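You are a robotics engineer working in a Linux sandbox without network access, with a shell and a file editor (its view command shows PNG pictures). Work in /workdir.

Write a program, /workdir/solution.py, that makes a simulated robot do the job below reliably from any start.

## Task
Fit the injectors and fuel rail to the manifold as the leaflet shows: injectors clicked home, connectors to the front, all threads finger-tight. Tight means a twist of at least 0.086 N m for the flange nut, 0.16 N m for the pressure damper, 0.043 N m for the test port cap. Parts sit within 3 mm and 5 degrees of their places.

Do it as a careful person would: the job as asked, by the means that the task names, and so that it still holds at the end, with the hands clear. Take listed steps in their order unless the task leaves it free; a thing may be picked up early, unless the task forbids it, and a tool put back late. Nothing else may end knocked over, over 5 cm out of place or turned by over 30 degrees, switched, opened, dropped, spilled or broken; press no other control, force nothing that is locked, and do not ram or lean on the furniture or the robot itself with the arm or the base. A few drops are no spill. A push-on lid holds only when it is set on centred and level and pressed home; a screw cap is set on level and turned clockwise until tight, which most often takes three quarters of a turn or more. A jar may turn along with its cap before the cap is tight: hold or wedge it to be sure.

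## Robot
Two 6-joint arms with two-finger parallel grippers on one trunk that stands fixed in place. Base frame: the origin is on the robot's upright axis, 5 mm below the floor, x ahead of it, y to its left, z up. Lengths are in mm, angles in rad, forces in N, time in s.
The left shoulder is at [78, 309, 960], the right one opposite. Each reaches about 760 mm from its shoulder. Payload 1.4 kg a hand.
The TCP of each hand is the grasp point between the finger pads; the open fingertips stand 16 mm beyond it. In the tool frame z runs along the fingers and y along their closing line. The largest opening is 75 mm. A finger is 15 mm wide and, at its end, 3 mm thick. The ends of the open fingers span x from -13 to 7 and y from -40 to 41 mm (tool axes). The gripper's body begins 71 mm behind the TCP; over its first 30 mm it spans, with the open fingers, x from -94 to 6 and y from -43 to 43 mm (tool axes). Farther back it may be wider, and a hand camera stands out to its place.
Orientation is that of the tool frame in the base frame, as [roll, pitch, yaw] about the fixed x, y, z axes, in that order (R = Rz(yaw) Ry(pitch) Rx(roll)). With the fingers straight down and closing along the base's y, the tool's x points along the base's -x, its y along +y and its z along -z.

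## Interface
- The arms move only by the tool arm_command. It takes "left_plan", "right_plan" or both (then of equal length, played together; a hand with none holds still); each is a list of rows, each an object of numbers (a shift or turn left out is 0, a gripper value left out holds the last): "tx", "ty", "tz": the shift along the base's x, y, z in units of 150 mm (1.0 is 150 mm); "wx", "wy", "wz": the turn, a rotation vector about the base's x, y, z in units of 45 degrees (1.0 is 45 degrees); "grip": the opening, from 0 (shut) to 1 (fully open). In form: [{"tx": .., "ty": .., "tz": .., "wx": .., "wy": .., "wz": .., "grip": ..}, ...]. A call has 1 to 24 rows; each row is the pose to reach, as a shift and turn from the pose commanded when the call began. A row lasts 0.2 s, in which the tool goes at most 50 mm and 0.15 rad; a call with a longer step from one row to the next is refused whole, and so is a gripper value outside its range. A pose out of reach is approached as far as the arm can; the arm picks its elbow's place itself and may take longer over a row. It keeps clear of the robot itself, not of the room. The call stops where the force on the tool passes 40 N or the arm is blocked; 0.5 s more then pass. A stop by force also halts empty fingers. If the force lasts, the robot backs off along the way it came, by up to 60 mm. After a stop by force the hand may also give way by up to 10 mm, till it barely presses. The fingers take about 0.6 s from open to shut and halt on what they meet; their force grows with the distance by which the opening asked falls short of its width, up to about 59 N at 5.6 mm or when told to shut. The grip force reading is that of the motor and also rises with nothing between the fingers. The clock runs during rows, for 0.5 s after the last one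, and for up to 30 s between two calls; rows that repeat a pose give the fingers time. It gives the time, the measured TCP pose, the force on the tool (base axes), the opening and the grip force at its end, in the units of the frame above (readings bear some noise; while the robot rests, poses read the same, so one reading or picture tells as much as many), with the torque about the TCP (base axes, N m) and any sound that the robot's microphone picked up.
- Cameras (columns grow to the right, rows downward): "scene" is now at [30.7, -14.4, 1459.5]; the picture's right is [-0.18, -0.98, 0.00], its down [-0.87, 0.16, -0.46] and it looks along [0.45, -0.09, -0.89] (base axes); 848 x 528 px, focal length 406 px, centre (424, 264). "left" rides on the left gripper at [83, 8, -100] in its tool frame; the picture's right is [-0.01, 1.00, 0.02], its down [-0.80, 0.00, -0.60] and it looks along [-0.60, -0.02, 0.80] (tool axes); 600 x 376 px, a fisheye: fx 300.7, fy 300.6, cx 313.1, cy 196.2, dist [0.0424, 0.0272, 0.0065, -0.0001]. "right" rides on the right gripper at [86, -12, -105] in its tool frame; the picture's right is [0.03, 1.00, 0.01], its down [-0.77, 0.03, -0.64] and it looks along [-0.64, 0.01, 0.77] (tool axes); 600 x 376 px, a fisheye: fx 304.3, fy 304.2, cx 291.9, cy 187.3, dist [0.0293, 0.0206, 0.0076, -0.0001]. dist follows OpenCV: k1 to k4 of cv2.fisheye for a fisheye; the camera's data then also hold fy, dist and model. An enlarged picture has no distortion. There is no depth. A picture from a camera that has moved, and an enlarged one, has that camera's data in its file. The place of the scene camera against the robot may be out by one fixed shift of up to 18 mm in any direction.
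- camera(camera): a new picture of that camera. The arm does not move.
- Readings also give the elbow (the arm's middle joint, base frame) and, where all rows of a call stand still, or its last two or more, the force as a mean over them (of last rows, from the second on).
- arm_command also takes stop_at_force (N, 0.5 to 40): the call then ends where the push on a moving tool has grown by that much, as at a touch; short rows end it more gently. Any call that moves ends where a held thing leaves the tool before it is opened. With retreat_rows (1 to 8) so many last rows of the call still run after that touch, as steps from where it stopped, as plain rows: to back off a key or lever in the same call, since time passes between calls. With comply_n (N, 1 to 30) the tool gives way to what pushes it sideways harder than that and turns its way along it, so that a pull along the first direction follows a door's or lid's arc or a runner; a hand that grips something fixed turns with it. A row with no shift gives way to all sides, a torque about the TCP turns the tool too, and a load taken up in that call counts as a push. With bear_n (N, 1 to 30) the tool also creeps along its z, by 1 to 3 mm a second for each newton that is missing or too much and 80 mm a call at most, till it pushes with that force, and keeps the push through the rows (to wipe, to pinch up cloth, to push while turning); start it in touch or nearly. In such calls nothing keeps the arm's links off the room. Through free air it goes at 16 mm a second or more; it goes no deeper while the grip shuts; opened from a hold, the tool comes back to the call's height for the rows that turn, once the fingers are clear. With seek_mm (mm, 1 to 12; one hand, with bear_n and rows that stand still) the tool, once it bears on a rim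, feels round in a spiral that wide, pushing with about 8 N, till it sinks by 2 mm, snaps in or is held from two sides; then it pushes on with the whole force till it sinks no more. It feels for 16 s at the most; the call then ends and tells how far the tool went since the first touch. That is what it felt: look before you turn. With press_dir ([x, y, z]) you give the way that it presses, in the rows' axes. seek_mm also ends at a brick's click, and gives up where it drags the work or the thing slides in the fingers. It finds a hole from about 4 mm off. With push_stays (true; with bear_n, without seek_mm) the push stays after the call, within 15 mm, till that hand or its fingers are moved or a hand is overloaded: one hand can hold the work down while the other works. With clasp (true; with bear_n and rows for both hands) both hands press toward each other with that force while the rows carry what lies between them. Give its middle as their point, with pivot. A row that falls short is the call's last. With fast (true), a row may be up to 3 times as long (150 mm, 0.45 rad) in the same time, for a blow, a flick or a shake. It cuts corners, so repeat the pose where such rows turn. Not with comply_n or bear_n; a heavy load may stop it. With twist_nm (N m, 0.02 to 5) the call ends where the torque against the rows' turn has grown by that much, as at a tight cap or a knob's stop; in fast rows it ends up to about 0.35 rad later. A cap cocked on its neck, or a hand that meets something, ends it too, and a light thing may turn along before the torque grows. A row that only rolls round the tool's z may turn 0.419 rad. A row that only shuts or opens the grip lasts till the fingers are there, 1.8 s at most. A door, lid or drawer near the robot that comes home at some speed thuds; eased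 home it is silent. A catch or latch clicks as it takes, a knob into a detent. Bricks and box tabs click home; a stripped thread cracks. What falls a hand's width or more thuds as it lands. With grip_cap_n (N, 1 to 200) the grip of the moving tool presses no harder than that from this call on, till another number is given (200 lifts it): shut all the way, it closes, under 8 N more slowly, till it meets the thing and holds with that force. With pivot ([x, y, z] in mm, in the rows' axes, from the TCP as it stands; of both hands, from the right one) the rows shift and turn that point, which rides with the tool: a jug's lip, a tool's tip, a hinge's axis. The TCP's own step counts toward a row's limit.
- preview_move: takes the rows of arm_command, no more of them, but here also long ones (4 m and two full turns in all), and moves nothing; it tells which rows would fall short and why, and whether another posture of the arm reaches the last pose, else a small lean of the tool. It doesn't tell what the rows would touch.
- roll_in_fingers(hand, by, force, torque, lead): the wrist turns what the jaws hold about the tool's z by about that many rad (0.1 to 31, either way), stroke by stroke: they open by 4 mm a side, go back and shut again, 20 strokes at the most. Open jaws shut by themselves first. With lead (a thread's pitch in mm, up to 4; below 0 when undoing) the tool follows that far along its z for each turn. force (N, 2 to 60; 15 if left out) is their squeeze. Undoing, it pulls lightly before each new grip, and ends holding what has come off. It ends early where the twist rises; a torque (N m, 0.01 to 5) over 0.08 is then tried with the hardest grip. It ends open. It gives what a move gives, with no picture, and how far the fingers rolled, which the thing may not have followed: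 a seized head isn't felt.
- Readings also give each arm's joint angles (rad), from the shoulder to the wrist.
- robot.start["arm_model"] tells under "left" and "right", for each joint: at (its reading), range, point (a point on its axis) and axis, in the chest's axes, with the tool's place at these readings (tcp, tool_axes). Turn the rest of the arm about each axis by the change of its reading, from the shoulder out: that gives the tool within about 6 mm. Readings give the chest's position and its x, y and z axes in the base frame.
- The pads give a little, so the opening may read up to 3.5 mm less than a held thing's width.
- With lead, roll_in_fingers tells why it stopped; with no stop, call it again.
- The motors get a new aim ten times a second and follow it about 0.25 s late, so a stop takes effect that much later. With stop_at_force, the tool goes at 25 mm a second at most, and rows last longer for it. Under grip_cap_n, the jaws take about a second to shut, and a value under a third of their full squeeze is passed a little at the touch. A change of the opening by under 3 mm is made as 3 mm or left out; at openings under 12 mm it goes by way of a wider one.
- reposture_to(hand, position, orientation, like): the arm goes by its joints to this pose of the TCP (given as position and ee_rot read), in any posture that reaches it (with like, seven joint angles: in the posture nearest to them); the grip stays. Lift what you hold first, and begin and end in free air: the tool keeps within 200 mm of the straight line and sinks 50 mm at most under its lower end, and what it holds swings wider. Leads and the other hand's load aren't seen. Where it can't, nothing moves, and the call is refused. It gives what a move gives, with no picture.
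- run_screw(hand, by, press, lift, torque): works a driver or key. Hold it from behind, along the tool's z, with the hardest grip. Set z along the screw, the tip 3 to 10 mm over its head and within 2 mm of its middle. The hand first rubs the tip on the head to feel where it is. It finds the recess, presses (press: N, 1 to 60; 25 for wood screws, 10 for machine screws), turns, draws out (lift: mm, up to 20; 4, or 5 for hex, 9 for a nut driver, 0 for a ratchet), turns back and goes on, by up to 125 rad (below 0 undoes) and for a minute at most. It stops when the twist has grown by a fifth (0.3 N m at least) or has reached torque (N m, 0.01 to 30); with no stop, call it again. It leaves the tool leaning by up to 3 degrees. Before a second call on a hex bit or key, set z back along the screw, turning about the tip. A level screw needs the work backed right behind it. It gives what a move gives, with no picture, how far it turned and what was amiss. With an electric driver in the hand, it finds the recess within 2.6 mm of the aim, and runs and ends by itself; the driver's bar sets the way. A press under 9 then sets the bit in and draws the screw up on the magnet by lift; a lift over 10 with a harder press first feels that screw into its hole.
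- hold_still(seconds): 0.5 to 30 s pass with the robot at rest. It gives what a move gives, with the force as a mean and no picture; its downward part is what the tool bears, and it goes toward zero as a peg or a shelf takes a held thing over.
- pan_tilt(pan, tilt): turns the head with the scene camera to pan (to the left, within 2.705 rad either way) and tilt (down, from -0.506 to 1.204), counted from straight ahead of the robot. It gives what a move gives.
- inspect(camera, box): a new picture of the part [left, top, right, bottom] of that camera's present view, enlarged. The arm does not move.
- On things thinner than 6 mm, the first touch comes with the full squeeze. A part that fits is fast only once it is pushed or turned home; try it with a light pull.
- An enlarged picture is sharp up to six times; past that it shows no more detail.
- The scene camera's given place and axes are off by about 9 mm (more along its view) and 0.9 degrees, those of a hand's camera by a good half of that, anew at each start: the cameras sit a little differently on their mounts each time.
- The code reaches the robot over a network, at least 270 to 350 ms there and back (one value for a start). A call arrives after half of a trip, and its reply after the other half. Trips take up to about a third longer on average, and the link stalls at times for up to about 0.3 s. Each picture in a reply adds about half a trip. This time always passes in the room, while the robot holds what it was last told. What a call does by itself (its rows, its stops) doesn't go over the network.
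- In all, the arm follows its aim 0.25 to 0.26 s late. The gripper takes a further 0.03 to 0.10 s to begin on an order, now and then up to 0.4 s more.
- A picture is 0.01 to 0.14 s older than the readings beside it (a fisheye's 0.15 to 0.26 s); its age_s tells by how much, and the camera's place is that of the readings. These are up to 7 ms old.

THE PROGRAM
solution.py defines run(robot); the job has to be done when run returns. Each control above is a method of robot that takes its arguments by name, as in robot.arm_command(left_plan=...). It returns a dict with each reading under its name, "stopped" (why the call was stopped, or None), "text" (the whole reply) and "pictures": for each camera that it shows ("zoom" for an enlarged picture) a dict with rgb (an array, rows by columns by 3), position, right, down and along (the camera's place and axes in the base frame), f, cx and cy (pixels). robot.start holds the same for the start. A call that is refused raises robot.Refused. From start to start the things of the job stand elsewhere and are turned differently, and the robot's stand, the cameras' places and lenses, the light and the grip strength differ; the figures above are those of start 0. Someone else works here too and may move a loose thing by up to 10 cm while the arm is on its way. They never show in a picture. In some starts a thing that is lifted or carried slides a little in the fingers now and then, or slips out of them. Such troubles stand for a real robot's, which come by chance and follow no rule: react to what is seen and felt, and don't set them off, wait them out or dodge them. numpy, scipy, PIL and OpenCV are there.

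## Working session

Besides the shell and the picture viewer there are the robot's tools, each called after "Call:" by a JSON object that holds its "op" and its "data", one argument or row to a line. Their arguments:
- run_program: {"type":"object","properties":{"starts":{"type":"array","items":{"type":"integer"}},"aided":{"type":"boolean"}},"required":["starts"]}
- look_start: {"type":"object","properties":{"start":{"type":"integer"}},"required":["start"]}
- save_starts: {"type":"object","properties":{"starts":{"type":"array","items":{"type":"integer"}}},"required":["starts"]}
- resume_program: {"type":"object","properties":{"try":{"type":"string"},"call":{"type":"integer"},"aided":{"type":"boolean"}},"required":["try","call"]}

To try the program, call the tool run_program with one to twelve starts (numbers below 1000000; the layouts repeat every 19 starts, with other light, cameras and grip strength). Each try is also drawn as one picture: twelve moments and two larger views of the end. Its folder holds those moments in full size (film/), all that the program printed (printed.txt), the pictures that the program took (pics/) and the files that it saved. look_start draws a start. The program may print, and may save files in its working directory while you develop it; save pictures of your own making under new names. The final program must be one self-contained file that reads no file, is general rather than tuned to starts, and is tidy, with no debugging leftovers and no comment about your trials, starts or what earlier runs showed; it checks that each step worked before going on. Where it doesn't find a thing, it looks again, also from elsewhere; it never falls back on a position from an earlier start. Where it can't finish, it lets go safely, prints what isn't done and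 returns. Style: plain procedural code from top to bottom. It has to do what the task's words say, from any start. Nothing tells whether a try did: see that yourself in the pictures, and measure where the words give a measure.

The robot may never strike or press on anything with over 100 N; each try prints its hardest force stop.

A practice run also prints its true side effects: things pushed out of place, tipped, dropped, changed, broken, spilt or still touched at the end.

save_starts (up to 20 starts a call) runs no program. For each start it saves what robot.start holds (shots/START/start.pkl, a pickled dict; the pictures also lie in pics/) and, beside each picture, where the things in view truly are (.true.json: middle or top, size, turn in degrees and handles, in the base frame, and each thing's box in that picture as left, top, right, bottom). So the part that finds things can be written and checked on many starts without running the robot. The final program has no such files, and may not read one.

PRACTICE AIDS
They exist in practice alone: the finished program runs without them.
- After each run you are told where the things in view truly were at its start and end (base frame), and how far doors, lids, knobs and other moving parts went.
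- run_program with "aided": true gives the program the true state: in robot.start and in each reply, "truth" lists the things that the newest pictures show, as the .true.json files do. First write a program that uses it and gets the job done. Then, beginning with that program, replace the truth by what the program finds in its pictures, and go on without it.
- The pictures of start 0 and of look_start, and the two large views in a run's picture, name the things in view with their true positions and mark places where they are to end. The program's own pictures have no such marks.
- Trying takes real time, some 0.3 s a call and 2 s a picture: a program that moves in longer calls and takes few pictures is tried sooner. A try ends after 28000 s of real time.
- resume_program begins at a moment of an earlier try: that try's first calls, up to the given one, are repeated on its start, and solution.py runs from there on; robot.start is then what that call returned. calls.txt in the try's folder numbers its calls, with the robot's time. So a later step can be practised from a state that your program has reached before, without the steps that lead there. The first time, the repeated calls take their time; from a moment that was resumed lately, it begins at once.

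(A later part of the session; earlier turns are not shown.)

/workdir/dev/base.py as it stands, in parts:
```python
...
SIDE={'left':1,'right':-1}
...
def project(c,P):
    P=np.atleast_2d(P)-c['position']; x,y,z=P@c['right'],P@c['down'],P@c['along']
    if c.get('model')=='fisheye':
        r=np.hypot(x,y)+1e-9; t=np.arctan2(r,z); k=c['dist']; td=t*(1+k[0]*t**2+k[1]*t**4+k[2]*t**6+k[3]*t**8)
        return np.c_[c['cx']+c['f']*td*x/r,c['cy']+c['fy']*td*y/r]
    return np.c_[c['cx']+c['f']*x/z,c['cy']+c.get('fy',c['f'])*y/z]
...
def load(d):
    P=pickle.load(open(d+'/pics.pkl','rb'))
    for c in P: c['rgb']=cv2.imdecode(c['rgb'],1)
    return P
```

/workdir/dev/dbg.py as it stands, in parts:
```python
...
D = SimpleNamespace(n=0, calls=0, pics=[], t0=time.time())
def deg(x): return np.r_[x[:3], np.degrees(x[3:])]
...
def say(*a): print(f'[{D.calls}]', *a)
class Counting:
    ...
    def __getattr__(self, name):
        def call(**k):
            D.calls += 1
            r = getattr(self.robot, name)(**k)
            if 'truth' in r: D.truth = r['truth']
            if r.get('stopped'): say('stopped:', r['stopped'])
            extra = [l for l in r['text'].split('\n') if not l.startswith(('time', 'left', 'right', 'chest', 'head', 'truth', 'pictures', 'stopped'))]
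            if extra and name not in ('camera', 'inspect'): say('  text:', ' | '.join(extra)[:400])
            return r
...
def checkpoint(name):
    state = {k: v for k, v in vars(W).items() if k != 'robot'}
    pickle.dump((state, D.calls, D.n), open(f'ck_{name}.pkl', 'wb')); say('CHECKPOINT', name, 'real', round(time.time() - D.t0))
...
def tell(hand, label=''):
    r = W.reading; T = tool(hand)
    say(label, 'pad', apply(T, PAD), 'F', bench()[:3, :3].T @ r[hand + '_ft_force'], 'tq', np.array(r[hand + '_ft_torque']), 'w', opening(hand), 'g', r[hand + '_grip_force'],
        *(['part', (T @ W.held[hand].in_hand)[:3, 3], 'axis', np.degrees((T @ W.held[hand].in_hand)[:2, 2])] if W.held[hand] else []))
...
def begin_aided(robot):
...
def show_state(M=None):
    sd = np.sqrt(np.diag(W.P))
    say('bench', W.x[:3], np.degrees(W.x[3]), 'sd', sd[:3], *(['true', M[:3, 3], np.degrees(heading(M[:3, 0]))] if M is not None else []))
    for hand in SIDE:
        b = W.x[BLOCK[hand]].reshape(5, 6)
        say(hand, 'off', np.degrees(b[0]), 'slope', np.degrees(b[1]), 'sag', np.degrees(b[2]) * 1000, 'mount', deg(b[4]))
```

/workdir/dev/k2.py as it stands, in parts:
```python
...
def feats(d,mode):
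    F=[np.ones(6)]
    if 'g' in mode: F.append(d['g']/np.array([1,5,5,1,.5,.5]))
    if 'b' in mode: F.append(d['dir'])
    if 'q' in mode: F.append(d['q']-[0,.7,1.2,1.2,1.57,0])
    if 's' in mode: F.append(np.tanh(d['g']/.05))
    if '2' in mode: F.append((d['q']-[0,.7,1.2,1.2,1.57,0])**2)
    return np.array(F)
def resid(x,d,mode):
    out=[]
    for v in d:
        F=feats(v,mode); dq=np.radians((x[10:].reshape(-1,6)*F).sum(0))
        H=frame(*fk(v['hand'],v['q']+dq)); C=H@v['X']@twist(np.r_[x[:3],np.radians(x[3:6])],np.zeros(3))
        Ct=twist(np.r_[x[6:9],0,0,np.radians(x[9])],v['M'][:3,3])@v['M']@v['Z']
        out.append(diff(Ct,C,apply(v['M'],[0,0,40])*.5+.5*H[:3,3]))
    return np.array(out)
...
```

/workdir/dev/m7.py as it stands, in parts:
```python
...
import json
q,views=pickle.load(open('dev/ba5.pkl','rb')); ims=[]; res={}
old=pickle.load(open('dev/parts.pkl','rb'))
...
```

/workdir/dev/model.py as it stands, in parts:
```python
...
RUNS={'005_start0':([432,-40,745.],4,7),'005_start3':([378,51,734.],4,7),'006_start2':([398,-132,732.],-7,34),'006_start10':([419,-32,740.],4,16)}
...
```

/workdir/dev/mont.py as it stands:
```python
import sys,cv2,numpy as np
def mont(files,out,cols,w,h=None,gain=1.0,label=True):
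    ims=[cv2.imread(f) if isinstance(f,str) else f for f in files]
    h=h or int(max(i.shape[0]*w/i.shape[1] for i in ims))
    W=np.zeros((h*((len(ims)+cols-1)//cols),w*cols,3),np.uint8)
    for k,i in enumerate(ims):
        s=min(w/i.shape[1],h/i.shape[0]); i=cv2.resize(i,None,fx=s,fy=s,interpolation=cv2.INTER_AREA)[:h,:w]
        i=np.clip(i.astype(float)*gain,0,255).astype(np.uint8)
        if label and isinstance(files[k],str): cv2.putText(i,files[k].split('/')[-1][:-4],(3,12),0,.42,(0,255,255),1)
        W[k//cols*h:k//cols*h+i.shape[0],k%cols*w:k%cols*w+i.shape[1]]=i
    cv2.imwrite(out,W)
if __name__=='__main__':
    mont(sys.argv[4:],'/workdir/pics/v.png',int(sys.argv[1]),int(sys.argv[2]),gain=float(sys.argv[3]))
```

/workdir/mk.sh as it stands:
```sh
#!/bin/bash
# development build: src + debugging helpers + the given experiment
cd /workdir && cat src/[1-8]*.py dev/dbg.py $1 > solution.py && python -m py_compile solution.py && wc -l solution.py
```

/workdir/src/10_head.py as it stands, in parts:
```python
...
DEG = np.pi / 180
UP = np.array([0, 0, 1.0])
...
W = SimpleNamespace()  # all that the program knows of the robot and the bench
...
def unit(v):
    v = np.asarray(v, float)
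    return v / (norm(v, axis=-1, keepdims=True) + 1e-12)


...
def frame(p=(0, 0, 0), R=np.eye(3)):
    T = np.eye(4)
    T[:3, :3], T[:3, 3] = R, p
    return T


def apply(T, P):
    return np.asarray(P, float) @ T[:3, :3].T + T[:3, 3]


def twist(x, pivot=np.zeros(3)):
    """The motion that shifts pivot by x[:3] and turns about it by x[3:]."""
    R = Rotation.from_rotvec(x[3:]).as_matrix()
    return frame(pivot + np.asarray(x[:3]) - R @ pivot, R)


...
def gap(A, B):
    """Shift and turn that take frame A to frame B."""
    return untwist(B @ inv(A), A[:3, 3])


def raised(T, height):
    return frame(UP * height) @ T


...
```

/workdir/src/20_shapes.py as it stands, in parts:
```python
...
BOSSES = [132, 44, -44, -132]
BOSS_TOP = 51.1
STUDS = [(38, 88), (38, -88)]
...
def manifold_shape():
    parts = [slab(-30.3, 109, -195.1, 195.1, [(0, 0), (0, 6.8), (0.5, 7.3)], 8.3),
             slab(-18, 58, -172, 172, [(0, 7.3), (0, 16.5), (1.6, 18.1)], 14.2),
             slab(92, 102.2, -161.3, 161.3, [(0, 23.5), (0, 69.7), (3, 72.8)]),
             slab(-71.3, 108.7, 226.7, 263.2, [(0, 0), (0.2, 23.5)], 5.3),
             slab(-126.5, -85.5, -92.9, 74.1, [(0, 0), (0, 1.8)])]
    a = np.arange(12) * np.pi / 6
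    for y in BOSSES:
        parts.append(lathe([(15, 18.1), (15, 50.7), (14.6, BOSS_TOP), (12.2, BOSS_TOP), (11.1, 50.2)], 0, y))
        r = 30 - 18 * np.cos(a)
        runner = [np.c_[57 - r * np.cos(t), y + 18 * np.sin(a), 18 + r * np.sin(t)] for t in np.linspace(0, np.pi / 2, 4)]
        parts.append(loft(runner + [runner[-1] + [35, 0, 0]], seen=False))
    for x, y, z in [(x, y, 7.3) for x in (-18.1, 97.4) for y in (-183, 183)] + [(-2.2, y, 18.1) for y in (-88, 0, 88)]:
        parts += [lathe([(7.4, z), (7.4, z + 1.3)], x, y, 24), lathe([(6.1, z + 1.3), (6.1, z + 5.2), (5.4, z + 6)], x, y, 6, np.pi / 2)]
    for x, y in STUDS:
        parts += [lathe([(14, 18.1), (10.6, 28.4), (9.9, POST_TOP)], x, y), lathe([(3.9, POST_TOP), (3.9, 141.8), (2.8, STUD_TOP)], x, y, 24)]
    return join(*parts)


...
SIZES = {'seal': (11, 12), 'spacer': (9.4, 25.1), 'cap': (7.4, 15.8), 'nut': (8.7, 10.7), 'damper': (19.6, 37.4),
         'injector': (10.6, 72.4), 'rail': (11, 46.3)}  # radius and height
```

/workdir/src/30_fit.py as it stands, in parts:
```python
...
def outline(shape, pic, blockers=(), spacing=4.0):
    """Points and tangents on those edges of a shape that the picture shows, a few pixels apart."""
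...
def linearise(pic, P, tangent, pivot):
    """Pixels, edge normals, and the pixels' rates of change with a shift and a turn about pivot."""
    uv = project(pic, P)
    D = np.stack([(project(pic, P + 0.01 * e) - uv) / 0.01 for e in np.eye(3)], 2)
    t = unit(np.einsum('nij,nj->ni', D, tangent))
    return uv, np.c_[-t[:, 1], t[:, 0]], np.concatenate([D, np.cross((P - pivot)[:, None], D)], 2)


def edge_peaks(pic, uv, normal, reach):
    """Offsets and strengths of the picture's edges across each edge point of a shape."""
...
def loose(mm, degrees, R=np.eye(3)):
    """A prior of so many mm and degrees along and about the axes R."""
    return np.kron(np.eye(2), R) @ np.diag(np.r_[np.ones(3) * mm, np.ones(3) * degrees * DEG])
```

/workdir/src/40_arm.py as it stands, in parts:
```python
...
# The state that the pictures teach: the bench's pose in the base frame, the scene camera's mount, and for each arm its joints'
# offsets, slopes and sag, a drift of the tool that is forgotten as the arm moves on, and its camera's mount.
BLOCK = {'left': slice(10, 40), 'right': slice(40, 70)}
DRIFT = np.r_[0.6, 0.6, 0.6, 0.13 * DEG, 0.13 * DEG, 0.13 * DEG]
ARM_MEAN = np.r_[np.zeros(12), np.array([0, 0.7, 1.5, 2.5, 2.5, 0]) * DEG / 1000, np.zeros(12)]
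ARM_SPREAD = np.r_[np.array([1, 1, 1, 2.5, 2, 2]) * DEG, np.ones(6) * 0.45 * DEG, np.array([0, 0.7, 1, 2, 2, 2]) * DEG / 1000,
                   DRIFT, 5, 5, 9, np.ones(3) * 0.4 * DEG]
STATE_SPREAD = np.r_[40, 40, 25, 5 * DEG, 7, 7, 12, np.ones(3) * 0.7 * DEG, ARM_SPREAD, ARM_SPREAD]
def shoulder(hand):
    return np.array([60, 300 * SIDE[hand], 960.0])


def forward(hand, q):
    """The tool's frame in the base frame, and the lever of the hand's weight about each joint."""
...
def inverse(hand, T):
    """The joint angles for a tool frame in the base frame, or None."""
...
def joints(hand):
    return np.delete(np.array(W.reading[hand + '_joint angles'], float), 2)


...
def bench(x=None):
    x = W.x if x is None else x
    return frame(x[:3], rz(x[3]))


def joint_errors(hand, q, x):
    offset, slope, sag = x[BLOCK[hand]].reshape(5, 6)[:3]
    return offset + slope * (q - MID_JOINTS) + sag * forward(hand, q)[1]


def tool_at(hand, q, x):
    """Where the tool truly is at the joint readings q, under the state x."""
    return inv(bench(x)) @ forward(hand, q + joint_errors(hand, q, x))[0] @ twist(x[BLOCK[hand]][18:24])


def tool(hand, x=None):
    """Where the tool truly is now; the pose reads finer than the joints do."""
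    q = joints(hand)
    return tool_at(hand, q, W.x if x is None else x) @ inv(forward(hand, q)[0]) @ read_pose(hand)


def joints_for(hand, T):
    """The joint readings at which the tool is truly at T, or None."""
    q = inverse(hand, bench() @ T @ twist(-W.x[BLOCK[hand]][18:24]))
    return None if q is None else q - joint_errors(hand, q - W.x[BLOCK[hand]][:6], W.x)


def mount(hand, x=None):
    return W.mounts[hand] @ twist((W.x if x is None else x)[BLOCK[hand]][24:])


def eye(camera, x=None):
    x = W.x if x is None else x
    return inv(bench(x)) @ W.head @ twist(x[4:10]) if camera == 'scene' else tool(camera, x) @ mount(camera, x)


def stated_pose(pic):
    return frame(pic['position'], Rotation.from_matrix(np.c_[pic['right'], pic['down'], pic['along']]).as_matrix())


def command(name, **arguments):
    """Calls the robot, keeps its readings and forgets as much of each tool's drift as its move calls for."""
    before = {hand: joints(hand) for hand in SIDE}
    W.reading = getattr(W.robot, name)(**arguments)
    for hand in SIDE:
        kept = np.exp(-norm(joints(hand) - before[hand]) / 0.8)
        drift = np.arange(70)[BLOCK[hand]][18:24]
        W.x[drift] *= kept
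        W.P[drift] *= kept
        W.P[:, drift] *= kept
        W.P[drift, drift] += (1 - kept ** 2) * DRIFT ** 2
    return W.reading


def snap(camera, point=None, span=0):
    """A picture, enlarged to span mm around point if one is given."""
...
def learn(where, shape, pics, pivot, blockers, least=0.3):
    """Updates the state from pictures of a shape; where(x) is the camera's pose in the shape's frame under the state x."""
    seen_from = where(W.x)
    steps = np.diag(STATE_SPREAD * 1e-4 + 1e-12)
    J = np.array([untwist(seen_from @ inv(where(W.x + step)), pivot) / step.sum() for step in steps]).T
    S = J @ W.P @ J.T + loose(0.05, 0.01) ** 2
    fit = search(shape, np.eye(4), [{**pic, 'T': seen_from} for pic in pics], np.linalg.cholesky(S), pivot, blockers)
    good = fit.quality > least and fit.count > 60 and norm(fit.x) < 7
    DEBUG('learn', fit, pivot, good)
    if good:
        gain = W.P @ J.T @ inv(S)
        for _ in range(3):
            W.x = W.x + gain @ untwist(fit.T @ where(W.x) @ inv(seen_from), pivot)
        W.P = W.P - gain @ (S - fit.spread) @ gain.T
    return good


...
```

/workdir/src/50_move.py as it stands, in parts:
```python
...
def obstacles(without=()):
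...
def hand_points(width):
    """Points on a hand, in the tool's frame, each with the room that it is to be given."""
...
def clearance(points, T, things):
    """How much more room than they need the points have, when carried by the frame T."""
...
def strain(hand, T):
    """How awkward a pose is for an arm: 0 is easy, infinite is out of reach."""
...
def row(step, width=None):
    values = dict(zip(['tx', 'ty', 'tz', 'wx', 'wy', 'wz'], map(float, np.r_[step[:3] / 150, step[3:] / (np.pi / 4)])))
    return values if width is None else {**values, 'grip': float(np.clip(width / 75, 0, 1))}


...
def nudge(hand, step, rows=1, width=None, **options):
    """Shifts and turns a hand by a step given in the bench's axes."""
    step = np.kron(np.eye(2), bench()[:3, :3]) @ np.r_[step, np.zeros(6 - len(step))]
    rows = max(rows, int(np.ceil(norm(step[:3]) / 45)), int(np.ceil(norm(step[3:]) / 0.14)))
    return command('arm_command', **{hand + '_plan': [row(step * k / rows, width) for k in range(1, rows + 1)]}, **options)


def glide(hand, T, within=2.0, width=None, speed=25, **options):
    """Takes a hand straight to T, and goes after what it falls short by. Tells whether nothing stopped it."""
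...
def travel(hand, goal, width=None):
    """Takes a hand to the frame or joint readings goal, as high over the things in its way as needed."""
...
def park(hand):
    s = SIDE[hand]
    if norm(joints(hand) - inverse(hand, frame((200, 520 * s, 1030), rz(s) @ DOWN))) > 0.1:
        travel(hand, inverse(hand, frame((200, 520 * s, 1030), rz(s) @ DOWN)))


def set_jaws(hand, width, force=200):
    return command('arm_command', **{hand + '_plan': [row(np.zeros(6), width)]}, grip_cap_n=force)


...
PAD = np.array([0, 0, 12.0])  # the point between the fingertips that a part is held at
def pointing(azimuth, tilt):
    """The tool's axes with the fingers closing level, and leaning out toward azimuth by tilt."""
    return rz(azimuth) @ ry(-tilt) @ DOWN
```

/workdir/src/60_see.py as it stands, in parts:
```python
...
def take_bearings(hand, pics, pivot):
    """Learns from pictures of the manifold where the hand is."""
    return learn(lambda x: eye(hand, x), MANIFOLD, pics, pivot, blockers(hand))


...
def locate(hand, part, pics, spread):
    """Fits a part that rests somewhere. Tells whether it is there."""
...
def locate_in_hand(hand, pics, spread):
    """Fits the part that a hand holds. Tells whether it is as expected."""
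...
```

View /workdir/pics/v.png

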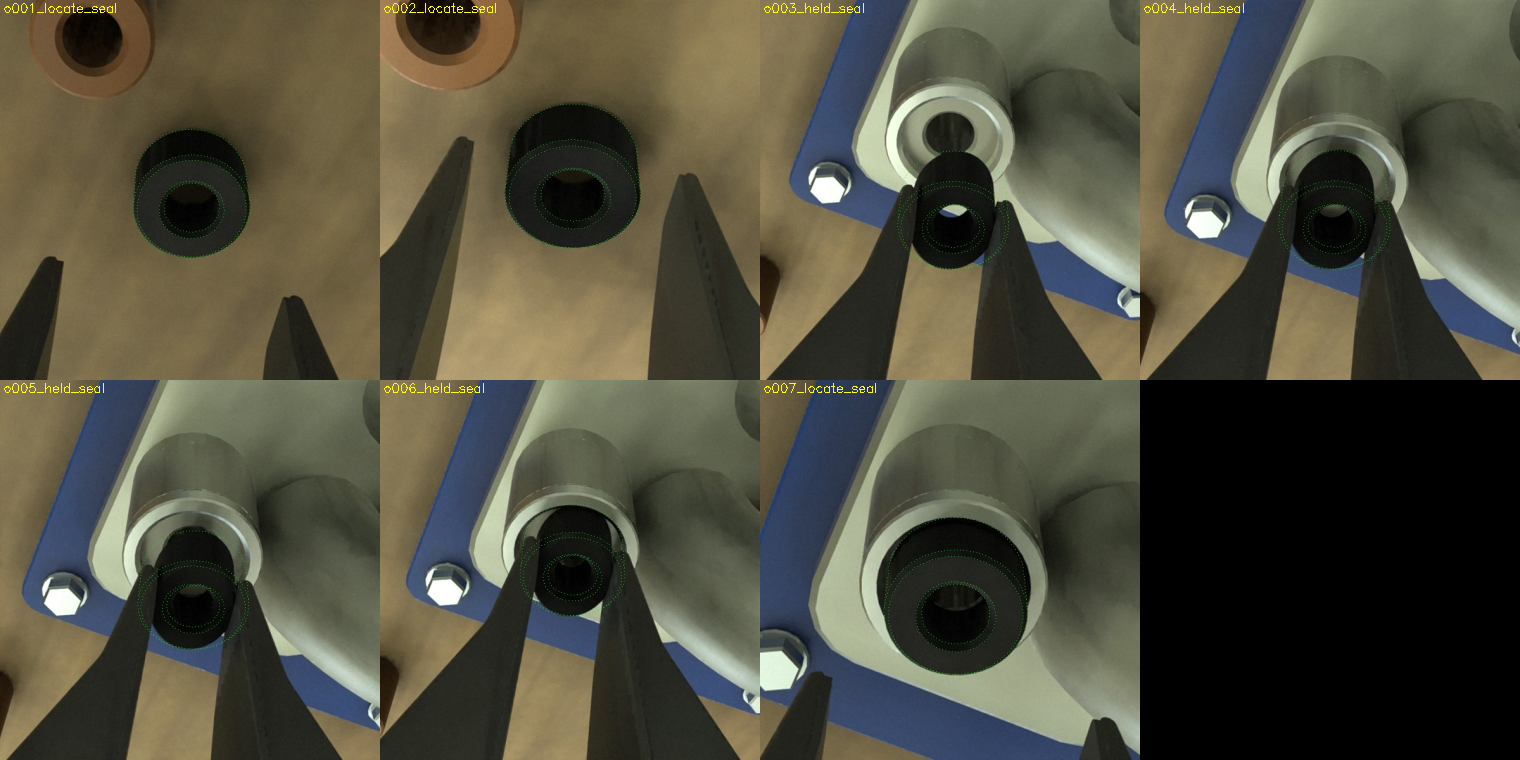

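```bash
cd /workdir && cat > dev/lib.py <<'E'
import glob,json
for f in sorted(glob.glob('/workdir/src/[1-8]*.py'))+['/workdir/dev/dbg.py']: exec(compile(open(f).read(),f,'exec'))
import sys; sys.path.insert(0,'/workdir/dev')
from mont import mont
def loadpic(path):
    c=json.load(open(path[:-4]+'.json')); c['rgb']=cv2.imread(path)[:,:,::-1].copy(); c['T']=stated_pose(c); return c
def drawn(pic,shape,solids=(),gain=1.4,spacing=5,im=None,col=(0,255,0)):
    if im is None: im=np.ascontiguousarray(np.clip(pic['rgb'][:,:,::-1]*float(gain),0,255).astype(np.uint8))
    P=outline(shape,pic,solids,spacing)[0]
    if len(P):
        for u,v in project(pic,P): im[int(round(v)),int(round(u))]=col
    return im
E
cat > dev/t.py <<'E'
exec(open('/workdir/dev/lib.py').read())
from base import load
q,views=pickle.load(open('dev/ba5.pkl','rb'))
import collections
tot=collections.defaultdict(list)
for v in views:
    if v['run'][:3]!='006' or v['q']<.43: continue
    c=dict(v['pics'][-1]); c['T']=inv(v['T'])@c['T']; c.pop('tones',None)
    if c['cam']=='scene' or 'target' not in c or abs(c['target'][2]-42)>1: continue
    y=132*np.sign(c['target'][1]); el=np.degrees(np.arcsin(unit(c['T'][:3,3]-[0,y,50])[2]))
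    if el<35: continue
    out=[]
    for r in (5.2,5.5,5.8,6.1,6.5,11.1):
      best=[]
      for z in np.arange(43,50,.2):
        a=np.arange(60)*np.pi/30; P=np.c_[r*np.cos(a),y+r*np.sin(a),z+0*a]; t=np.c_[-np.sin(a),np.cos(a),0*a]
        d=c['T'][:3,3]-P; top=P+d*((50.3-z)/d[:,2:]); k=np.hypot(top[:,0],top[:,1]-y)<10.7
        if k.sum()<8: continue
        uv,n,_=linearise(c,P[k],t[k],P[0]); o,s=edge_peaks(c,uv,n,3)
        best.append(((s*np.exp(-.5*(o/.8)**2)).max(1).mean().round(2),z.round(1)))
      out.append((r,*map(float,max(best))))
    print(round(el),out)
E
python dev/t.py
cat > dev/k3.py <<'E'
from k2 import *
for mode in ('','g','gq','gqb'):
    print('mode',mode)
    for run in list(RUNS)[:2]:
      for h in SIDE:
       for fm in (.5,30):
        d=[x for x in D if x['run']==run and x['hand']==h]; n=10+6*len(feats(d[0],mode))
        pr=np.r_[[6]*3,[.5]*3,[fm]*3,.3,[3]*6,[1]*(n-16)]
        f=lambda x:np.r_[(resid(x,d,mode)/[.5,.5,.5,.15,.15,.15]).ravel(),x/pr]
        s=least_squares(f,np.zeros(n),max_nfev=5); r=resid(s.x,d,mode)
        print(run,h[0],fm,np.sqrt((r**2).mean(0)),s.x[6:10],s.x[10:16], s.x[-6:])
E
timeout 500 python dev/k3.py
```

```text
48 [(5.2, 0.06, 49.8), (5.5, 0.03, 43.0), (5.8, 0.11, 43.4), (6.1, 0.13, 44.6), (6.5, 0.09, 47.0), (11.1, 0.13, 47.6)]
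46 [(5.2, 0.32, 46.8), (5.5, 0.45, 46.4), (5.8, 0.67, 46.2), (6.1, 0.32, 45.8), (6.5, 0.72, 47.2), (11.1, 0.57, 47.4)]
49 [(5.2, 0.11, 49.4), (5.5, 0.11, 47.6), (5.8, 0.11, 47.2), (6.1, 0.08, 48.4), (6.5, 0.09, 46.8), (11.1, 0.13, 47.6)]
39 [(5.2, 0.34, 46.8), (5.5, 0.43, 46.6), (5.8, 0.81, 46.4), (6.1, 0.42, 46.0), (6.5, 0.64, 47.2), (11.1, 0.68, 47.4)]
mode 
005_start0 l 0.5 [0.65 0.89 1.08 0.17 0.16 0.15] [ 2.55 -1.68  0.22 -0.61] [-0.02 -0.36  1.15 -2.05 -0.37  0.5 ] [-0.02 -0.36  1.15 -2.05 -0.37  0.5 ]
005_start0 l 30 [0.59 0.86 0.85 0.15 0.14 0.15] [ 9.48  0.37 -1.43 -0.04] [-0.52  0.33  0.43 -2.14 -0.34  0.59] [-0.52  0.33  0.43 -2.14 -0.34  0.59]
005_start0 r 0.5 [0.68 0.8  0.65 0.1  0.13 0.13] [-2.47 -1.14 -0.33 -0.74] [-0.85  1.1  -0.46  2.09 -0.91  1.18] [-0.85  1.1  -0.46  2.09 -0.91  1.18]
005_start0 r 30 [0.51 0.55 0.52 0.11 0.13 0.13] [-8.28  0.73  1.75 -0.34] [-0.43  0.49  0.15  2.18 -0.94  1.09] [-0.43  0.49  0.15  2.18 -0.94  1.09]
005_start3 l 0.5 [0.99 1.11 1.35 0.21 0.16 0.16] [-6.44  3.77  0.67  0.49] [ 0.42  0.96 -0.62  3.21  2.49 -2.22] [ 0.42  0.96 -0.62  3.21  2.49 -2.22]
005_start3 l 30 [0.72 0.97 1.03 0.18 0.13 0.16] [-8.75  4.99  1.64  0.52] [ 0.38  0.68  0.04  2.92  2.45 -2.4 ] [ 0.38  0.68  0.04  2.92  2.45 -2.4 ]
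005_start3 r 0.5 [0.86 0.85 0.77 0.13 0.1  0.12] [-2.59 -1.84 -0.21 -1.02] [-1.3   1.35 -0.88  3.1  -1.37 -1.16] [-1.3   1.35 -0.88  3.1  -1.37 -1.16]
005_start3 r 30 [0.66 0.68 0.67 0.13 0.12 0.12] [-9.94  0.78  2.32 -0.36] [-0.65  0.82 -0.45  3.31 -1.42 -1.18] [-0.65  0.82 -0.45  3.31 -1.42 -1.18]
mode g
005_start0 l 0.5 [0.6  0.94 0.93 0.13 0.16 0.13] [ 1.27 -0.78  0.16 -0.52] [ 0.01 -1.97  1.98 -2.01 -0.29  0.6 ] [-0.    0.52 -0.37  0.32  0.63  1.21]
005_start0 l 30 [0.54 0.86 0.88 0.14 0.13 0.13] [ 8.58  0.4  -2.11 -0.05] [-0.46 -0.25  0.56 -2.15 -0.3   0.62] [-0.    0.16  0.01  0.37  0.3   1.22]
005_start0 r 0.5 [0.63 0.8  0.5  0.12 0.13 0.14] [-1.76 -0.75 -0.34 -0.7 ] [-0.88  1.72 -2.2   2.34 -0.87  1.14] [-0.   -0.23  1.14  0.27 -0.26 -0.11]
005_start0 r 30 [0.5  0.51 0.53 0.11 0.12 0.12] [-8.68  0.76  1.11 -0.35] [-0.43  0.18 -0.29  2.28 -0.93  1.12] [ 0.    0.12  0.36  0.25  0.36 -0.14]
005_start3 l 0.5 [0.8  1.32 0.82 0.21 0.25 0.16] [-4.31  2.46 -0.06  0.44] [ 0.38  2.37 -2.85  3.63  2.42 -2.3 ] [ 0.   -0.52  1.11  0.48  0.03  0.23]
005_start3 l 30 [0.63 1.02 0.73 0.18 0.17 0.16] [-8.07  4.42  1.36  0.44] [ 0.37  1.46 -0.91  3.12  2.41 -2.4 ] [-0.   -0.31  0.46  0.16 -0.05  0.15]
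005_start3 r 0.5 [0.73 0.91 0.65 0.13 0.12 0.13] [-1.78 -1.13 -0.27 -1.03] [-1.33  2.07 -2.89  3.22 -1.39 -1.18] [-0.   -0.24  1.48  0.08 -0.56 -0.37]
005_start3 r 30 [0.62 0.67 0.66 0.13 0.11 0.12] [-9.86  0.2   2.69 -0.46] [-0.69  0.43 -0.84  3.36 -1.38 -1.12] [-0.    0.14  0.36  0.17 -0.04 -0.46]
mode gq
005_start0 l 0.5 [0.56 0.81 0.91 0.14 0.15 0.13] [ 0.67 -0.33  0.1  -0.5 ] [-0.33 -1.52  2.29 -2.15 -0.27  0.61] [ 0.62  0.29 -0.41 -0.39 -0.54 -0.05]
005_start0 l 30 [0.55 0.84 0.87 0.14 0.12 0.12] [ 7.92  1.03 -1.98 -0.05] [-0.58 -0.13  0.84 -2.31 -0.29  0.58] [ 0.15  0.19 -0.17 -0.08 -0.15 -0.13]
005_start0 r 0.5 [0.52 0.55 0.52 0.12 0.13 0.16] [-0.82 -0.2  -0.12 -0.74] [-0.54  1.45 -2.12  2.25 -0.99  1.08] [-0.73 -0.35  0.31  0.24  0.07 -0.34]
005_start0 r 30 [0.5  0.49 0.53 0.11 0.12 0.11] [-8.14  1.08  1.16 -0.34] [-0.35  0.36 -0.43  2.21 -0.94  1.07] [-0.15 -0.11 -0.09 -0.1  -0.06 -0.14]
005_start3 l 0.5 [0.7  1.02 0.78 0.2  0.24 0.25] [-3.02  1.67 -0.11  0.46] [ 0.81  2.2  -3.23  3.47  2.36 -2.28] [-1.07 -0.32  0.62  1.33  0.09 -0.28]
005_start3 l 30 [0.51 0.84 0.67 0.16 0.14 0.19] [-8.4   4.33  0.61  0.44] [ 0.6   0.94 -0.47  2.81  2.42 -2.32] [-0.56 -0.42  0.13  1.07 -0.   -0.18]
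005_start3 r 0.5 [0.57 0.78 0.63 0.12 0.12 0.15] [-0.85 -0.33 -0.05 -1.  ] [-0.88  0.86 -2.76  3.35 -1.41 -1.24] [-0.65 -0.7   0.65  0.69  0.37 -0.3 ]
005_start3 r 30 [0.58 0.68 0.64 0.12 0.1  0.11] [-9.33  1.64  3.91 -0.39] [-0.48 -0.31 -1.3   3.65 -1.38 -1.13] [-0.18 -0.41  0.35  0.22  0.31 -0.15]
mode gqb
005_start0 l 0.5 [0.57 0.67 0.83 0.13 0.14 0.12] [ 0.67 -0.31  0.1  -0.55] [-0.45 -1.77  2.18 -2.16 -0.23  0.57] [ 0.94  0.19 -0.55 -0.61 -0.36  0.04]
005_start0 l 30 [0.58 0.67 0.79 0.13 0.12 0.11] [ 8.27  1.63 -1.7  -0.04] [-0.77 -0.39  0.72 -2.28 -0.25  0.53] [ 0.47  0.1  -0.3  -0.29  0.03 -0.04]
005_start0 r 0.5 [0.51 0.51 0.44 0.11 0.12 0.14] [-0.71 -0.15 -0.14 -0.73] [-0.51  1.29 -2.16  2.17 -0.94  1.02] [-0.79 -0.52  0.06  0.23 -0.09 -0.48]
005_start0 r 30 [0.48 0.47 0.43 0.1  0.11 0.1 ] [-8.12  1.65  0.74 -0.27] [-0.28  0.24 -0.53  2.09 -0.89  1.07] [-0.18 -0.27 -0.32 -0.06 -0.14 -0.22]
005_start3 l 0.5 [0.67 0.95 0.77 0.19 0.24 0.19] [-2.82  1.49 -0.15  0.57] [ 0.79  2.04 -3.34  3.56  2.41 -2.06] [-0.88 -0.28  0.85  1.77  0.13 -0.03]
005_start3 l 30 [0.47 0.75 0.65 0.14 0.14 0.15] [-8.42  4.08  0.54  0.5 ] [ 0.6   0.89 -0.55  2.86  2.46 -2.15] [-0.43 -0.34  0.26  1.35  0.19  0.02]
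005_start3 r 0.5 [0.55 0.78 0.5  0.11 0.13 0.13] [-0.79 -0.31 -0.04 -0.93] [-0.94  0.64 -2.81  3.5  -1.37 -1.29] [-0.53 -0.87  0.74  0.6   0.54 -0.31]
005_start3 r 30 [0.55 0.69 0.54 0.11 0.11 0.1 ] [-8.97  1.57  4.13 -0.34] [-0.54 -0.48 -1.41  3.82 -1.35 -1.18] [-0.1  -0.58  0.45  0.2   0.47 -0.15]
```

```bash
cd /workdir && python - <<'E'
s=open('src/40_arm.py').read()
s=s.replace("""# offsets, slopes and sag, a drift of the tool that is forgotten as the arm moves on, and its camera's mount.""","""# offsets, slopes and sag, a drift of the tool that is forgotten as the arm moves on, and its camera's and its own mount.""")
s=s.replace("slice(10, 40), 'right': slice(40, 70)","slice(10, 46), 'right': slice(46, 82)")
s=s.replace("np.array([0, 0.7, 1.5, 2.5, 2.5, 0]) * DEG / 1000, np.zeros(12)]","np.array([0, 0.7, 1.8, 2.8, 2.5, 0]) * DEG / 1000, np.zeros(18)]")
s=s.replace("DRIFT, 5, 5, 9, np.ones(3) * 0.4 * DEG]","DRIFT, 5, 5, 9, np.ones(3) * 0.4 * DEG, 7, 5, 5, np.ones(3) * 0.2 * DEG]")
s=s.replace("np.ones(6) * 0.45 * DEG","np.ones(6) * 0.3 * DEG")
s=s.replace("reshape(5, 6)","reshape(6, 6)")
s=s.replace("return inv(bench(x)) @ forward(hand, q + joint_errors(hand, q, x))[0] @ twist(x[BLOCK[hand]][18:24])","return footing(hand, x) @ forward(hand, q + joint_errors(hand, q, x))[0] @ twist(x[BLOCK[hand]][18:24])")
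s=s.replace("def joint_errors","def footing(hand, x):\n    \"\"\"The base frame as an arm has it, in the bench frame.\"\"\"\n    return inv(bench(x)) @ twist(x[BLOCK[hand]][30:], shoulder(hand))\n\n\ndef joint_errors")
s=s.replace("inverse(hand, bench() @ T @ twist","inverse(hand, inv(footing(hand, W.x)) @ T @ twist")
s=s.replace("[BLOCK[hand]][24:])","[BLOCK[hand]][24:30])")
s=s.replace("np.arange(70)","np.arange(len(W.x))")
s=s.replace('''    for hand in SIDE:
        kept = np.exp(-norm(joints(hand) - before[hand]) / 0.8)
        drift = np.arange(len(W.x))[BLOCK[hand]][18:24]
        W.x[drift] *= kept
        W.P[drift] *= kept
        W.P[:, drift] *= kept
        W.P[drift, drift] += (1 - kept ** 2) * DRIFT ** 2
    return W.reading
''','''    for hand in SIDE:
        if hand + '_plan' in arguments or arguments.get('hand') == hand:
            kept = 0.9 * np.exp(-norm(joints(hand) - before[hand]) / 0.8)
            drift = np.arange(len(W.x))[BLOCK[hand]][18:24]
            W.x[drift] *= kept / 0.9
            W.P[drift] *= kept
            W.P[:, drift] *= kept
            W.P[drift, drift] += (1 - kept ** 2) * DRIFT ** 2
    return W.reading
''')
s=s.replace("S = J @ W.P @ J.T + loose(0.05, 0.01) ** 2","S = J @ W.P @ J.T + loose(0.1, 0.02) ** 2")
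open('src/40_arm.py','w').write(s)
s=open('dev/dbg.py').read()
s=s.replace("reshape(5, 6)","reshape(6, 6)").replace("'mount', deg(b[4]))","'mount', deg(b[4]), 'foot', deg(b[5]))")
s=s.replace("if extra and name","extra = [l for l in extra if l.strip()]\n            if extra and name")
open('dev/dbg.py','w').write(s)
s=open('src/20_shapes.py').read()
s=s.replace("(12.2, BOSS_TOP), (11.1, 50.2)], 0, y))","(12.2, BOSS_TOP), (11.1, 50.2)], 0, y))").replace("BOSS_TOP = 51.1","BOSS_TOP, BOSS_FLOOR = 51.1, 47.4")
open('src/20_shapes.py','w').write(s)
E
cat > src/70_plan.py <<'E'
# ---------------------------------------------------------------- choosing a grip

AZIMUTHS = np.arange(24) * 15 * DEG
TILTS = np.array([0, 10, 20, 30, 40]) * DEG
# How each kind is held: the fingertips' height over its foot, the opening to come with, and the grip's force.
GRIPS = {'seal': (5, 34, 7), 'injector': (55.5, 27, 200), 'spacer': (12, 31, 30), 'nut': (3, 29, 30), 'cap': (5, 27, 15), 'damper': (17, 52, 40)}


def backed(T, by):
    return T @ frame((0, 0, -by))


def grip_frame(kind, T, azimuth, tilt):
    """The tool's frame for holding a part that rests at T."""
    R = pointing(azimuth, tilt)
    height = GRIPS[kind][0] + 4 * np.cos(tilt) + max(7 * np.sin(tilt), -5 * np.sin(tilt))
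    return frame(apply(T, UP * height) - R @ PAD, R)


def grip_cost(hand, T, points, things, lift):
    """The cost of a grip at T that the hand comes to along its fingers and lifts straight up from."""
    cost = strain(hand, T)
    if cost < np.inf:
        cost = max(cost, strain(hand, backed(T, 40)), strain(hand, raised(T, lift)))
    for by in (0, 15, 40):
        if cost < np.inf:
            room = clearance(points, backed(T, by), things)
            cost += max(0, 1 - room / 5) / 2 if room > 0 else np.inf
    return cost


def grip_costs(part, T, lift):
    """The costs of holding a part at T, by hand, tilt and azimuth."""
    points, things = hand_points(GRIPS[part.kind][1]), obstacles([part])
    return np.array([[[grip_cost(hand, grip_frame(part.kind, T, azimuth, tilt), points, things, lift) + tilt ** 2
                       for azimuth in AZIMUTHS] for tilt in TILTS] for hand in SIDE])


def best_carry(source, target, turn=None):
    """The cheapest grip that suits both ends; turn is how far the part has to be turned on the way, if that matters."""
    if turn is None:
        total = source[..., :, None] + target[..., None, :]
    else:
        k = int(np.round(turn / AZIMUTHS[1]))
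        total = source[..., :, None] + target[..., None, :] + np.where(np.roll(np.eye(len(AZIMUTHS)), k, 1), 0, np.inf)
    hand, tilt, start, end = np.unravel_index(total.argmin(), total.shape)
    return SimpleNamespace(cost=total.min(), hand=list(SIDE)[hand], tilt=TILTS[tilt], start=AZIMUTHS[start], end=AZIMUTHS[end])


E
cat > dev/x1.py <<'E'
def pick(hand, part, a, tilt, lift=30):
    low, width, force = GRIPS[part.kind]
    travel(hand, backed(grip_frame(part.kind, part.T, a, tilt), 40), width)
    mid = apply(part.T, (0, 0, SIZES[part.kind][1] / 2))
    pics = [snap(hand), snap(hand, mid, 50 + SIZES[part.kind][1])]
    take_bearings(hand, pics[:1], mid)
    locate(hand, part, pics[1:], loose([5, 5, 2], [1, 1, 12] if part.kind == 'injector' else [.4, .4, 20 if part.kind in ('nut', 'damper') else .01]))
    T = grip_frame(part.kind, part.T, a, tilt)
    glide(hand, backed(T, 10), 3); glide(hand, T, 1); say('grasp err', deg(gap(tool(hand), T)))
    part.in_hand = inv(tool(hand)) @ part.T
    set_jaws(hand, 0, force); tell(hand, 'shut')
    part.in_hand[1, 3] = -part.in_hand[1, 2] * (low + 5); part.T = None; W.held[hand] = part
    nudge(hand, UP * lift, 3); tell(hand, 'up')
def hover(hand, goal, a, tilt, height, keyed=False):
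    part = W.held[hand]
    travel(hand, raised(grip_frame(part.kind, goal, a, tilt), height + 12))
    for k in range(3):
        pics = ([snap(hand)] if k < 2 else []) + [snap(hand, apply(tool(hand) @ part.in_hand, (0, 0, SIZES[part.kind][1] / 2 - 8)), 65 + SIZES[part.kind][1])]
        take_bearings(hand, pics, goal[:3, 3])
        locate_in_hand(hand, pics[-1:], loose([1, .3, 1], [.7, 2, 1 if keyed else 10 if part.kind in ('nut', 'damper') else .01]))
        now = tool(hand) @ part.in_hand
        want = raised(goal, height) if keyed else frame(goal[:3, 3] + UP * height, Rotation.from_rotvec(np.cross(now[:3, 2], UP)).as_matrix() @ now[:3, :3])
        say('hover err', deg(gap(now, want)))
        if k < 2: glide(hand, want @ inv(part.in_hand), 0.6)
    tell(hand, 'hover')
def bear(hand, force, rows=6, **k):
    return command('arm_command', **{hand + '_plan': [row(np.zeros(6))] * rows}, bear_n=force, press_dir=[0, 0, -1], **k)
def let_go(hand, goal):
    part = W.held[hand]
    part.T = tool(hand) @ part.in_hand; part.T[:3, 3] = goal[:3, 3]; W.held[hand] = None
    set_jaws(hand, GRIPS[part.kind][1]); tell(hand, 'open')
    return part
def check(hand, part):
    mid = apply(part.T, (0, 0, SIZES[part.kind][1] / 2))
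    pics = [snap(hand), snap(hand, mid, 50 + SIZES[part.kind][1])]; take_bearings(hand, pics, mid); locate(hand, part, pics[1:], loose([1, 1, 3], [2, 2, 2 if part.kind == 'injector' else 20 if part.kind in ('nut', 'damper') else .01]))
def run(robot):
    begin_aided(robot)
    checkpoint('cal')
    for n, y in enumerate([-132, -44, 44, 132]):
        goal = frame((0, y, BOSS_FLOOR))
        seals = [p for p in W.parts if p.kind == 'seal' and not p.home]
        target = grip_costs(seals[0], goal, 25)
        plans = [best_carry(grip_costs(p, p.T, 30), target) for p in seals]; i = np.argmin([p.cost for p in plans]); c = plans[i]; say(c, 'real', time.time() - D.t0)
        hand = c.hand
        park('left' if hand == 'right' else 'right')
        pick(hand, seals[i], c.start, c.tilt)
        hover(hand, goal, c.end, c.tilt, 7)
        if n == 0: bear(hand, 4); tell(hand, 'bear 4'); bear(hand, 8); tell(hand, 'bear 8')
        if n == 1: bear(hand, 8, seek_mm=3); tell(hand, 'seek 8')
        if n > 1: nudge(hand, -UP * 9, 3); tell(hand, 'down')
        part = let_go(hand, goal); part.home = True
        T = grip_frame('seal', goal, c.end, c.tilt)
        glide(hand, raised(T, 14)); check(hand, part)
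        if n < 3:
            set_jaws(hand, 13); glide(hand, raised(T, 9), 1); bear(hand, 10); tell(hand, 'press 10'); bear(hand, 28, 10); tell(hand, 'press 28')
            glide(hand, raised(T, 14), width=34); check(hand, part)
        glide(hand, backed(T, 40))
    checkpoint('seals')
    show_state()
E
./mk.sh dev/x1.py
```

```text
972 solution.py
```

Call:
{"op": "run_program", "data": {
  "starts": [4],
  "aided": true
}}

```text
start 4: the program ran to its end; ended at 283 s after 187 calls; force stops 0; side effects: none; picture: runs/010_start4/film.png
truly, at the start (base frame, mm): injector seal middle [435.0, -188.0, 749.0], turned -23.0 degrees; injector seal middle [370.0, -321.0, 749.0], turned 144.0 degrees; injector seal middle [607.0, 305.0, 749.0], turned -89.0 degrees; injector seal middle [453.0, -264.0, 749.0], turned 109.0 degrees; fuel rail middle [331.0, 50.0, 771.0], turned -91.0 degrees; rail spacer middle [620.0, -113.0, 755.0], turned -72.0 degrees; orange injector middle [367.0, 297.0, 785.0], turned -161.0 degrees; orange injector middle [415.0, 297.0, 785.0], turned -173.0 degrees; orange injector middle [458.0, 296.0, 785.0], turned -155.0 degrees; orange injector middle [506.0, 296.0, 785.0], turned -169.0 degrees; flange nut middle [568.0, 496.0, 748.0], turned 116.0 degrees; flange nut middle [360.0, 474.0, 748.0], turned -111.0 degrees; pressure damper middle [566.0, -135.0, 761.0], turned -78.0 degrees; test port cap middle [389.0, 456.0, 751.0], turned -155.0 degrees
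truly, at the end (base frame, mm): injector seal middle [418.0, 88.0, 797.0], turned 1.0 degrees; injector seal middle [416.0, -88.0, 799.0], turned -6.0 degrees; injector seal middle [419.0, 177.0, 800.0], turned -104.0 degrees; injector seal middle [417.0, 0.0, 799.0], turned -162.0 degrees; fuel rail middle [331.0, 50.0, 771.0], turned -91.0 degrees; rail spacer middle [620.0, -113.0, 755.0], turned -72.0 degrees; orange injector middle [367.0, 297.0, 785.0], turned -161.0 degrees; orange injector middle [415.0, 297.0, 785.0], turned -173.0 degrees; orange injector middle [458.0, 296.0, 785.0], turned -155.0 degrees; orange injector middle [506.0, 296.0, 785.0], turned -169.0 degrees; flange nut middle [360.0, 474.0, 748.0], turned -111.0 degrees; pressure damper middle [566.0, -135.0, 761.0], turned -78.0 degrees; test port cap middle [389.0, 456.0, 751.0], turned -155.0 degrees; leaflet middle [792.0, 67.0, 875.0], turned -91.0 degrees
7692141369001), hand='left', tilt=np.float64(0.3490658503988659), start=np.float64(5.759586531581287), end=np.float64(5.497787143782138)) real 181.08923530578613
  [162] learn q=0.53 n=291 |x|=1.8 [ 1.15  1.08 -0.62  0.08 -0.09 -0.01] sd [0.32 0.54 0.8 ] 
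  [162] locate seal o19 q=0.72 n=470 [ 1.76 -1.5  -1.93 -0.05  0.35 -0.  ] [186.67 263.48  -1.93]
[165] grasp err [-0.29  0.15  0.35 -0.07 -0.17  0.1 ]
[166] shut pad [186.49 263.67   7.87] F [ 2.8  -0.05  1.8 ] tq [ 0.   -0.01 -0.02] w 20.1 g 7.2
[167] up pad [186.84 263.54  34.77] F [-0.49 -0.31 -0.9 ] tq [ 0.03 -0.03 -0.01] w 20.1 g 7.6 part [186.51 263.66  23.98] axis [0.41 0.13]
  [170] learn q=0.55 n=2656 |x|=2.4 [ 1.95 -0.58  0.14 -0.13  0.32  0.01] sd [0.07 0.07 0.09] 
  [170] held seal o20 q=0.49 n=322 [-2.23  0.23  0.84  0.07  0.05  0.  ] sd [0.29 0.3  0.27]
[170] hover err [  0.45   2.13 -15.92  -0.11   0.04   0.  ]
  [175] learn q=0.54 n=2453 |x|=2.1 [-0.05 -0.74  0.17 -0.05 -0.01 -0.15] sd [0.06 0.06 0.08] 
  [175] held seal o21 q=0.50 n=323 [-0.62  0.03  0.76 -0.18 -0.25  0.  ] sd [0.29 0.3  0.27]
[175] hover err [-0.97  0.13  1.03  0.19  0.24  0.  ]
  [180] learn q=0.57 n=1077 |x|=1.1 [ 0.3   0.36  0.13 -0.01 -0.05  0.06] sd [0.07 0.08 0.1 ] 
  [180] held seal o22 q=0.48 n=324 [-0.16  0.09  0.16 -0.21 -0.23  0.  ] sd [0.29 0.3  0.28]
[180] hover err [ 0.09  0.07  0.26  0.1   0.2  -0.  ]
[180] hover pad [ -2.5  133.9   65.57] F [ 1.3  -0.28 -1.2 ] tq [ 0.02  0.02 -0.02] w 20.1 g 7.5 part [ -0.09 131.93  54.14] axis [-0.2  0.1]
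[181] down pad [ -1.36 133.62  60.13] F [-1.   -0.12  5.7 ] tq [ 0.   -0.03  0.  ] w 20.1 g 7.4 part [  1.11 131.62  48.72] axis [-0.48  0.22]
[182] open pad [ -0.83 133.81  60.62] F [-0.31  0.39  1.5 ] tq [0.02 0.02 0.01] w 34.0 g 0.0
  [186] learn q=0.52 n=2571 |x|=3.1 [-0.3  -1.36  0.2   0.03  0.01 -0.17] sd [0.06 0.06 0.08] 
  [186] locate seal o23 q=0.69 n=490 [-0.12  0.9   3.36  0.17  0.54  0.  ] [ -0.12 132.9   50.76]
[187] CHECKPOINT seals real 213
[187] bench [405.73  41.43 742.63] -0.9714125871151419 sd [4.22 4.16 3.46]
[187] left off [ 0.24  0.2   0.33  0.09 -1.06 -1.73] slope [-0.1   0.05 -0.12  0.02 -0.4  -0.04] sag [ 0.    0.5   1.42  3.55  4.07 -0.  ] mount [-5.37 -2.65  4.01 -0.39  0.07  0.41] foot [-5.6   0.3   2.1   0.25 -0.29 -0.01]
[187] right off [ 0.16 -0.14  0.8   2.36  0.96  0.67] slope [-0.16  0.08 -0.18  0.07  0.    0.1 ] sag [0.   0.53 1.99 3.66 4.15 0.01] mount [-3.1  -1.96 -6.81  0.33 -0.76  0.34] foot [ 3.04 -0.94 -0.78 -0.22 -0.3   0.01]
```

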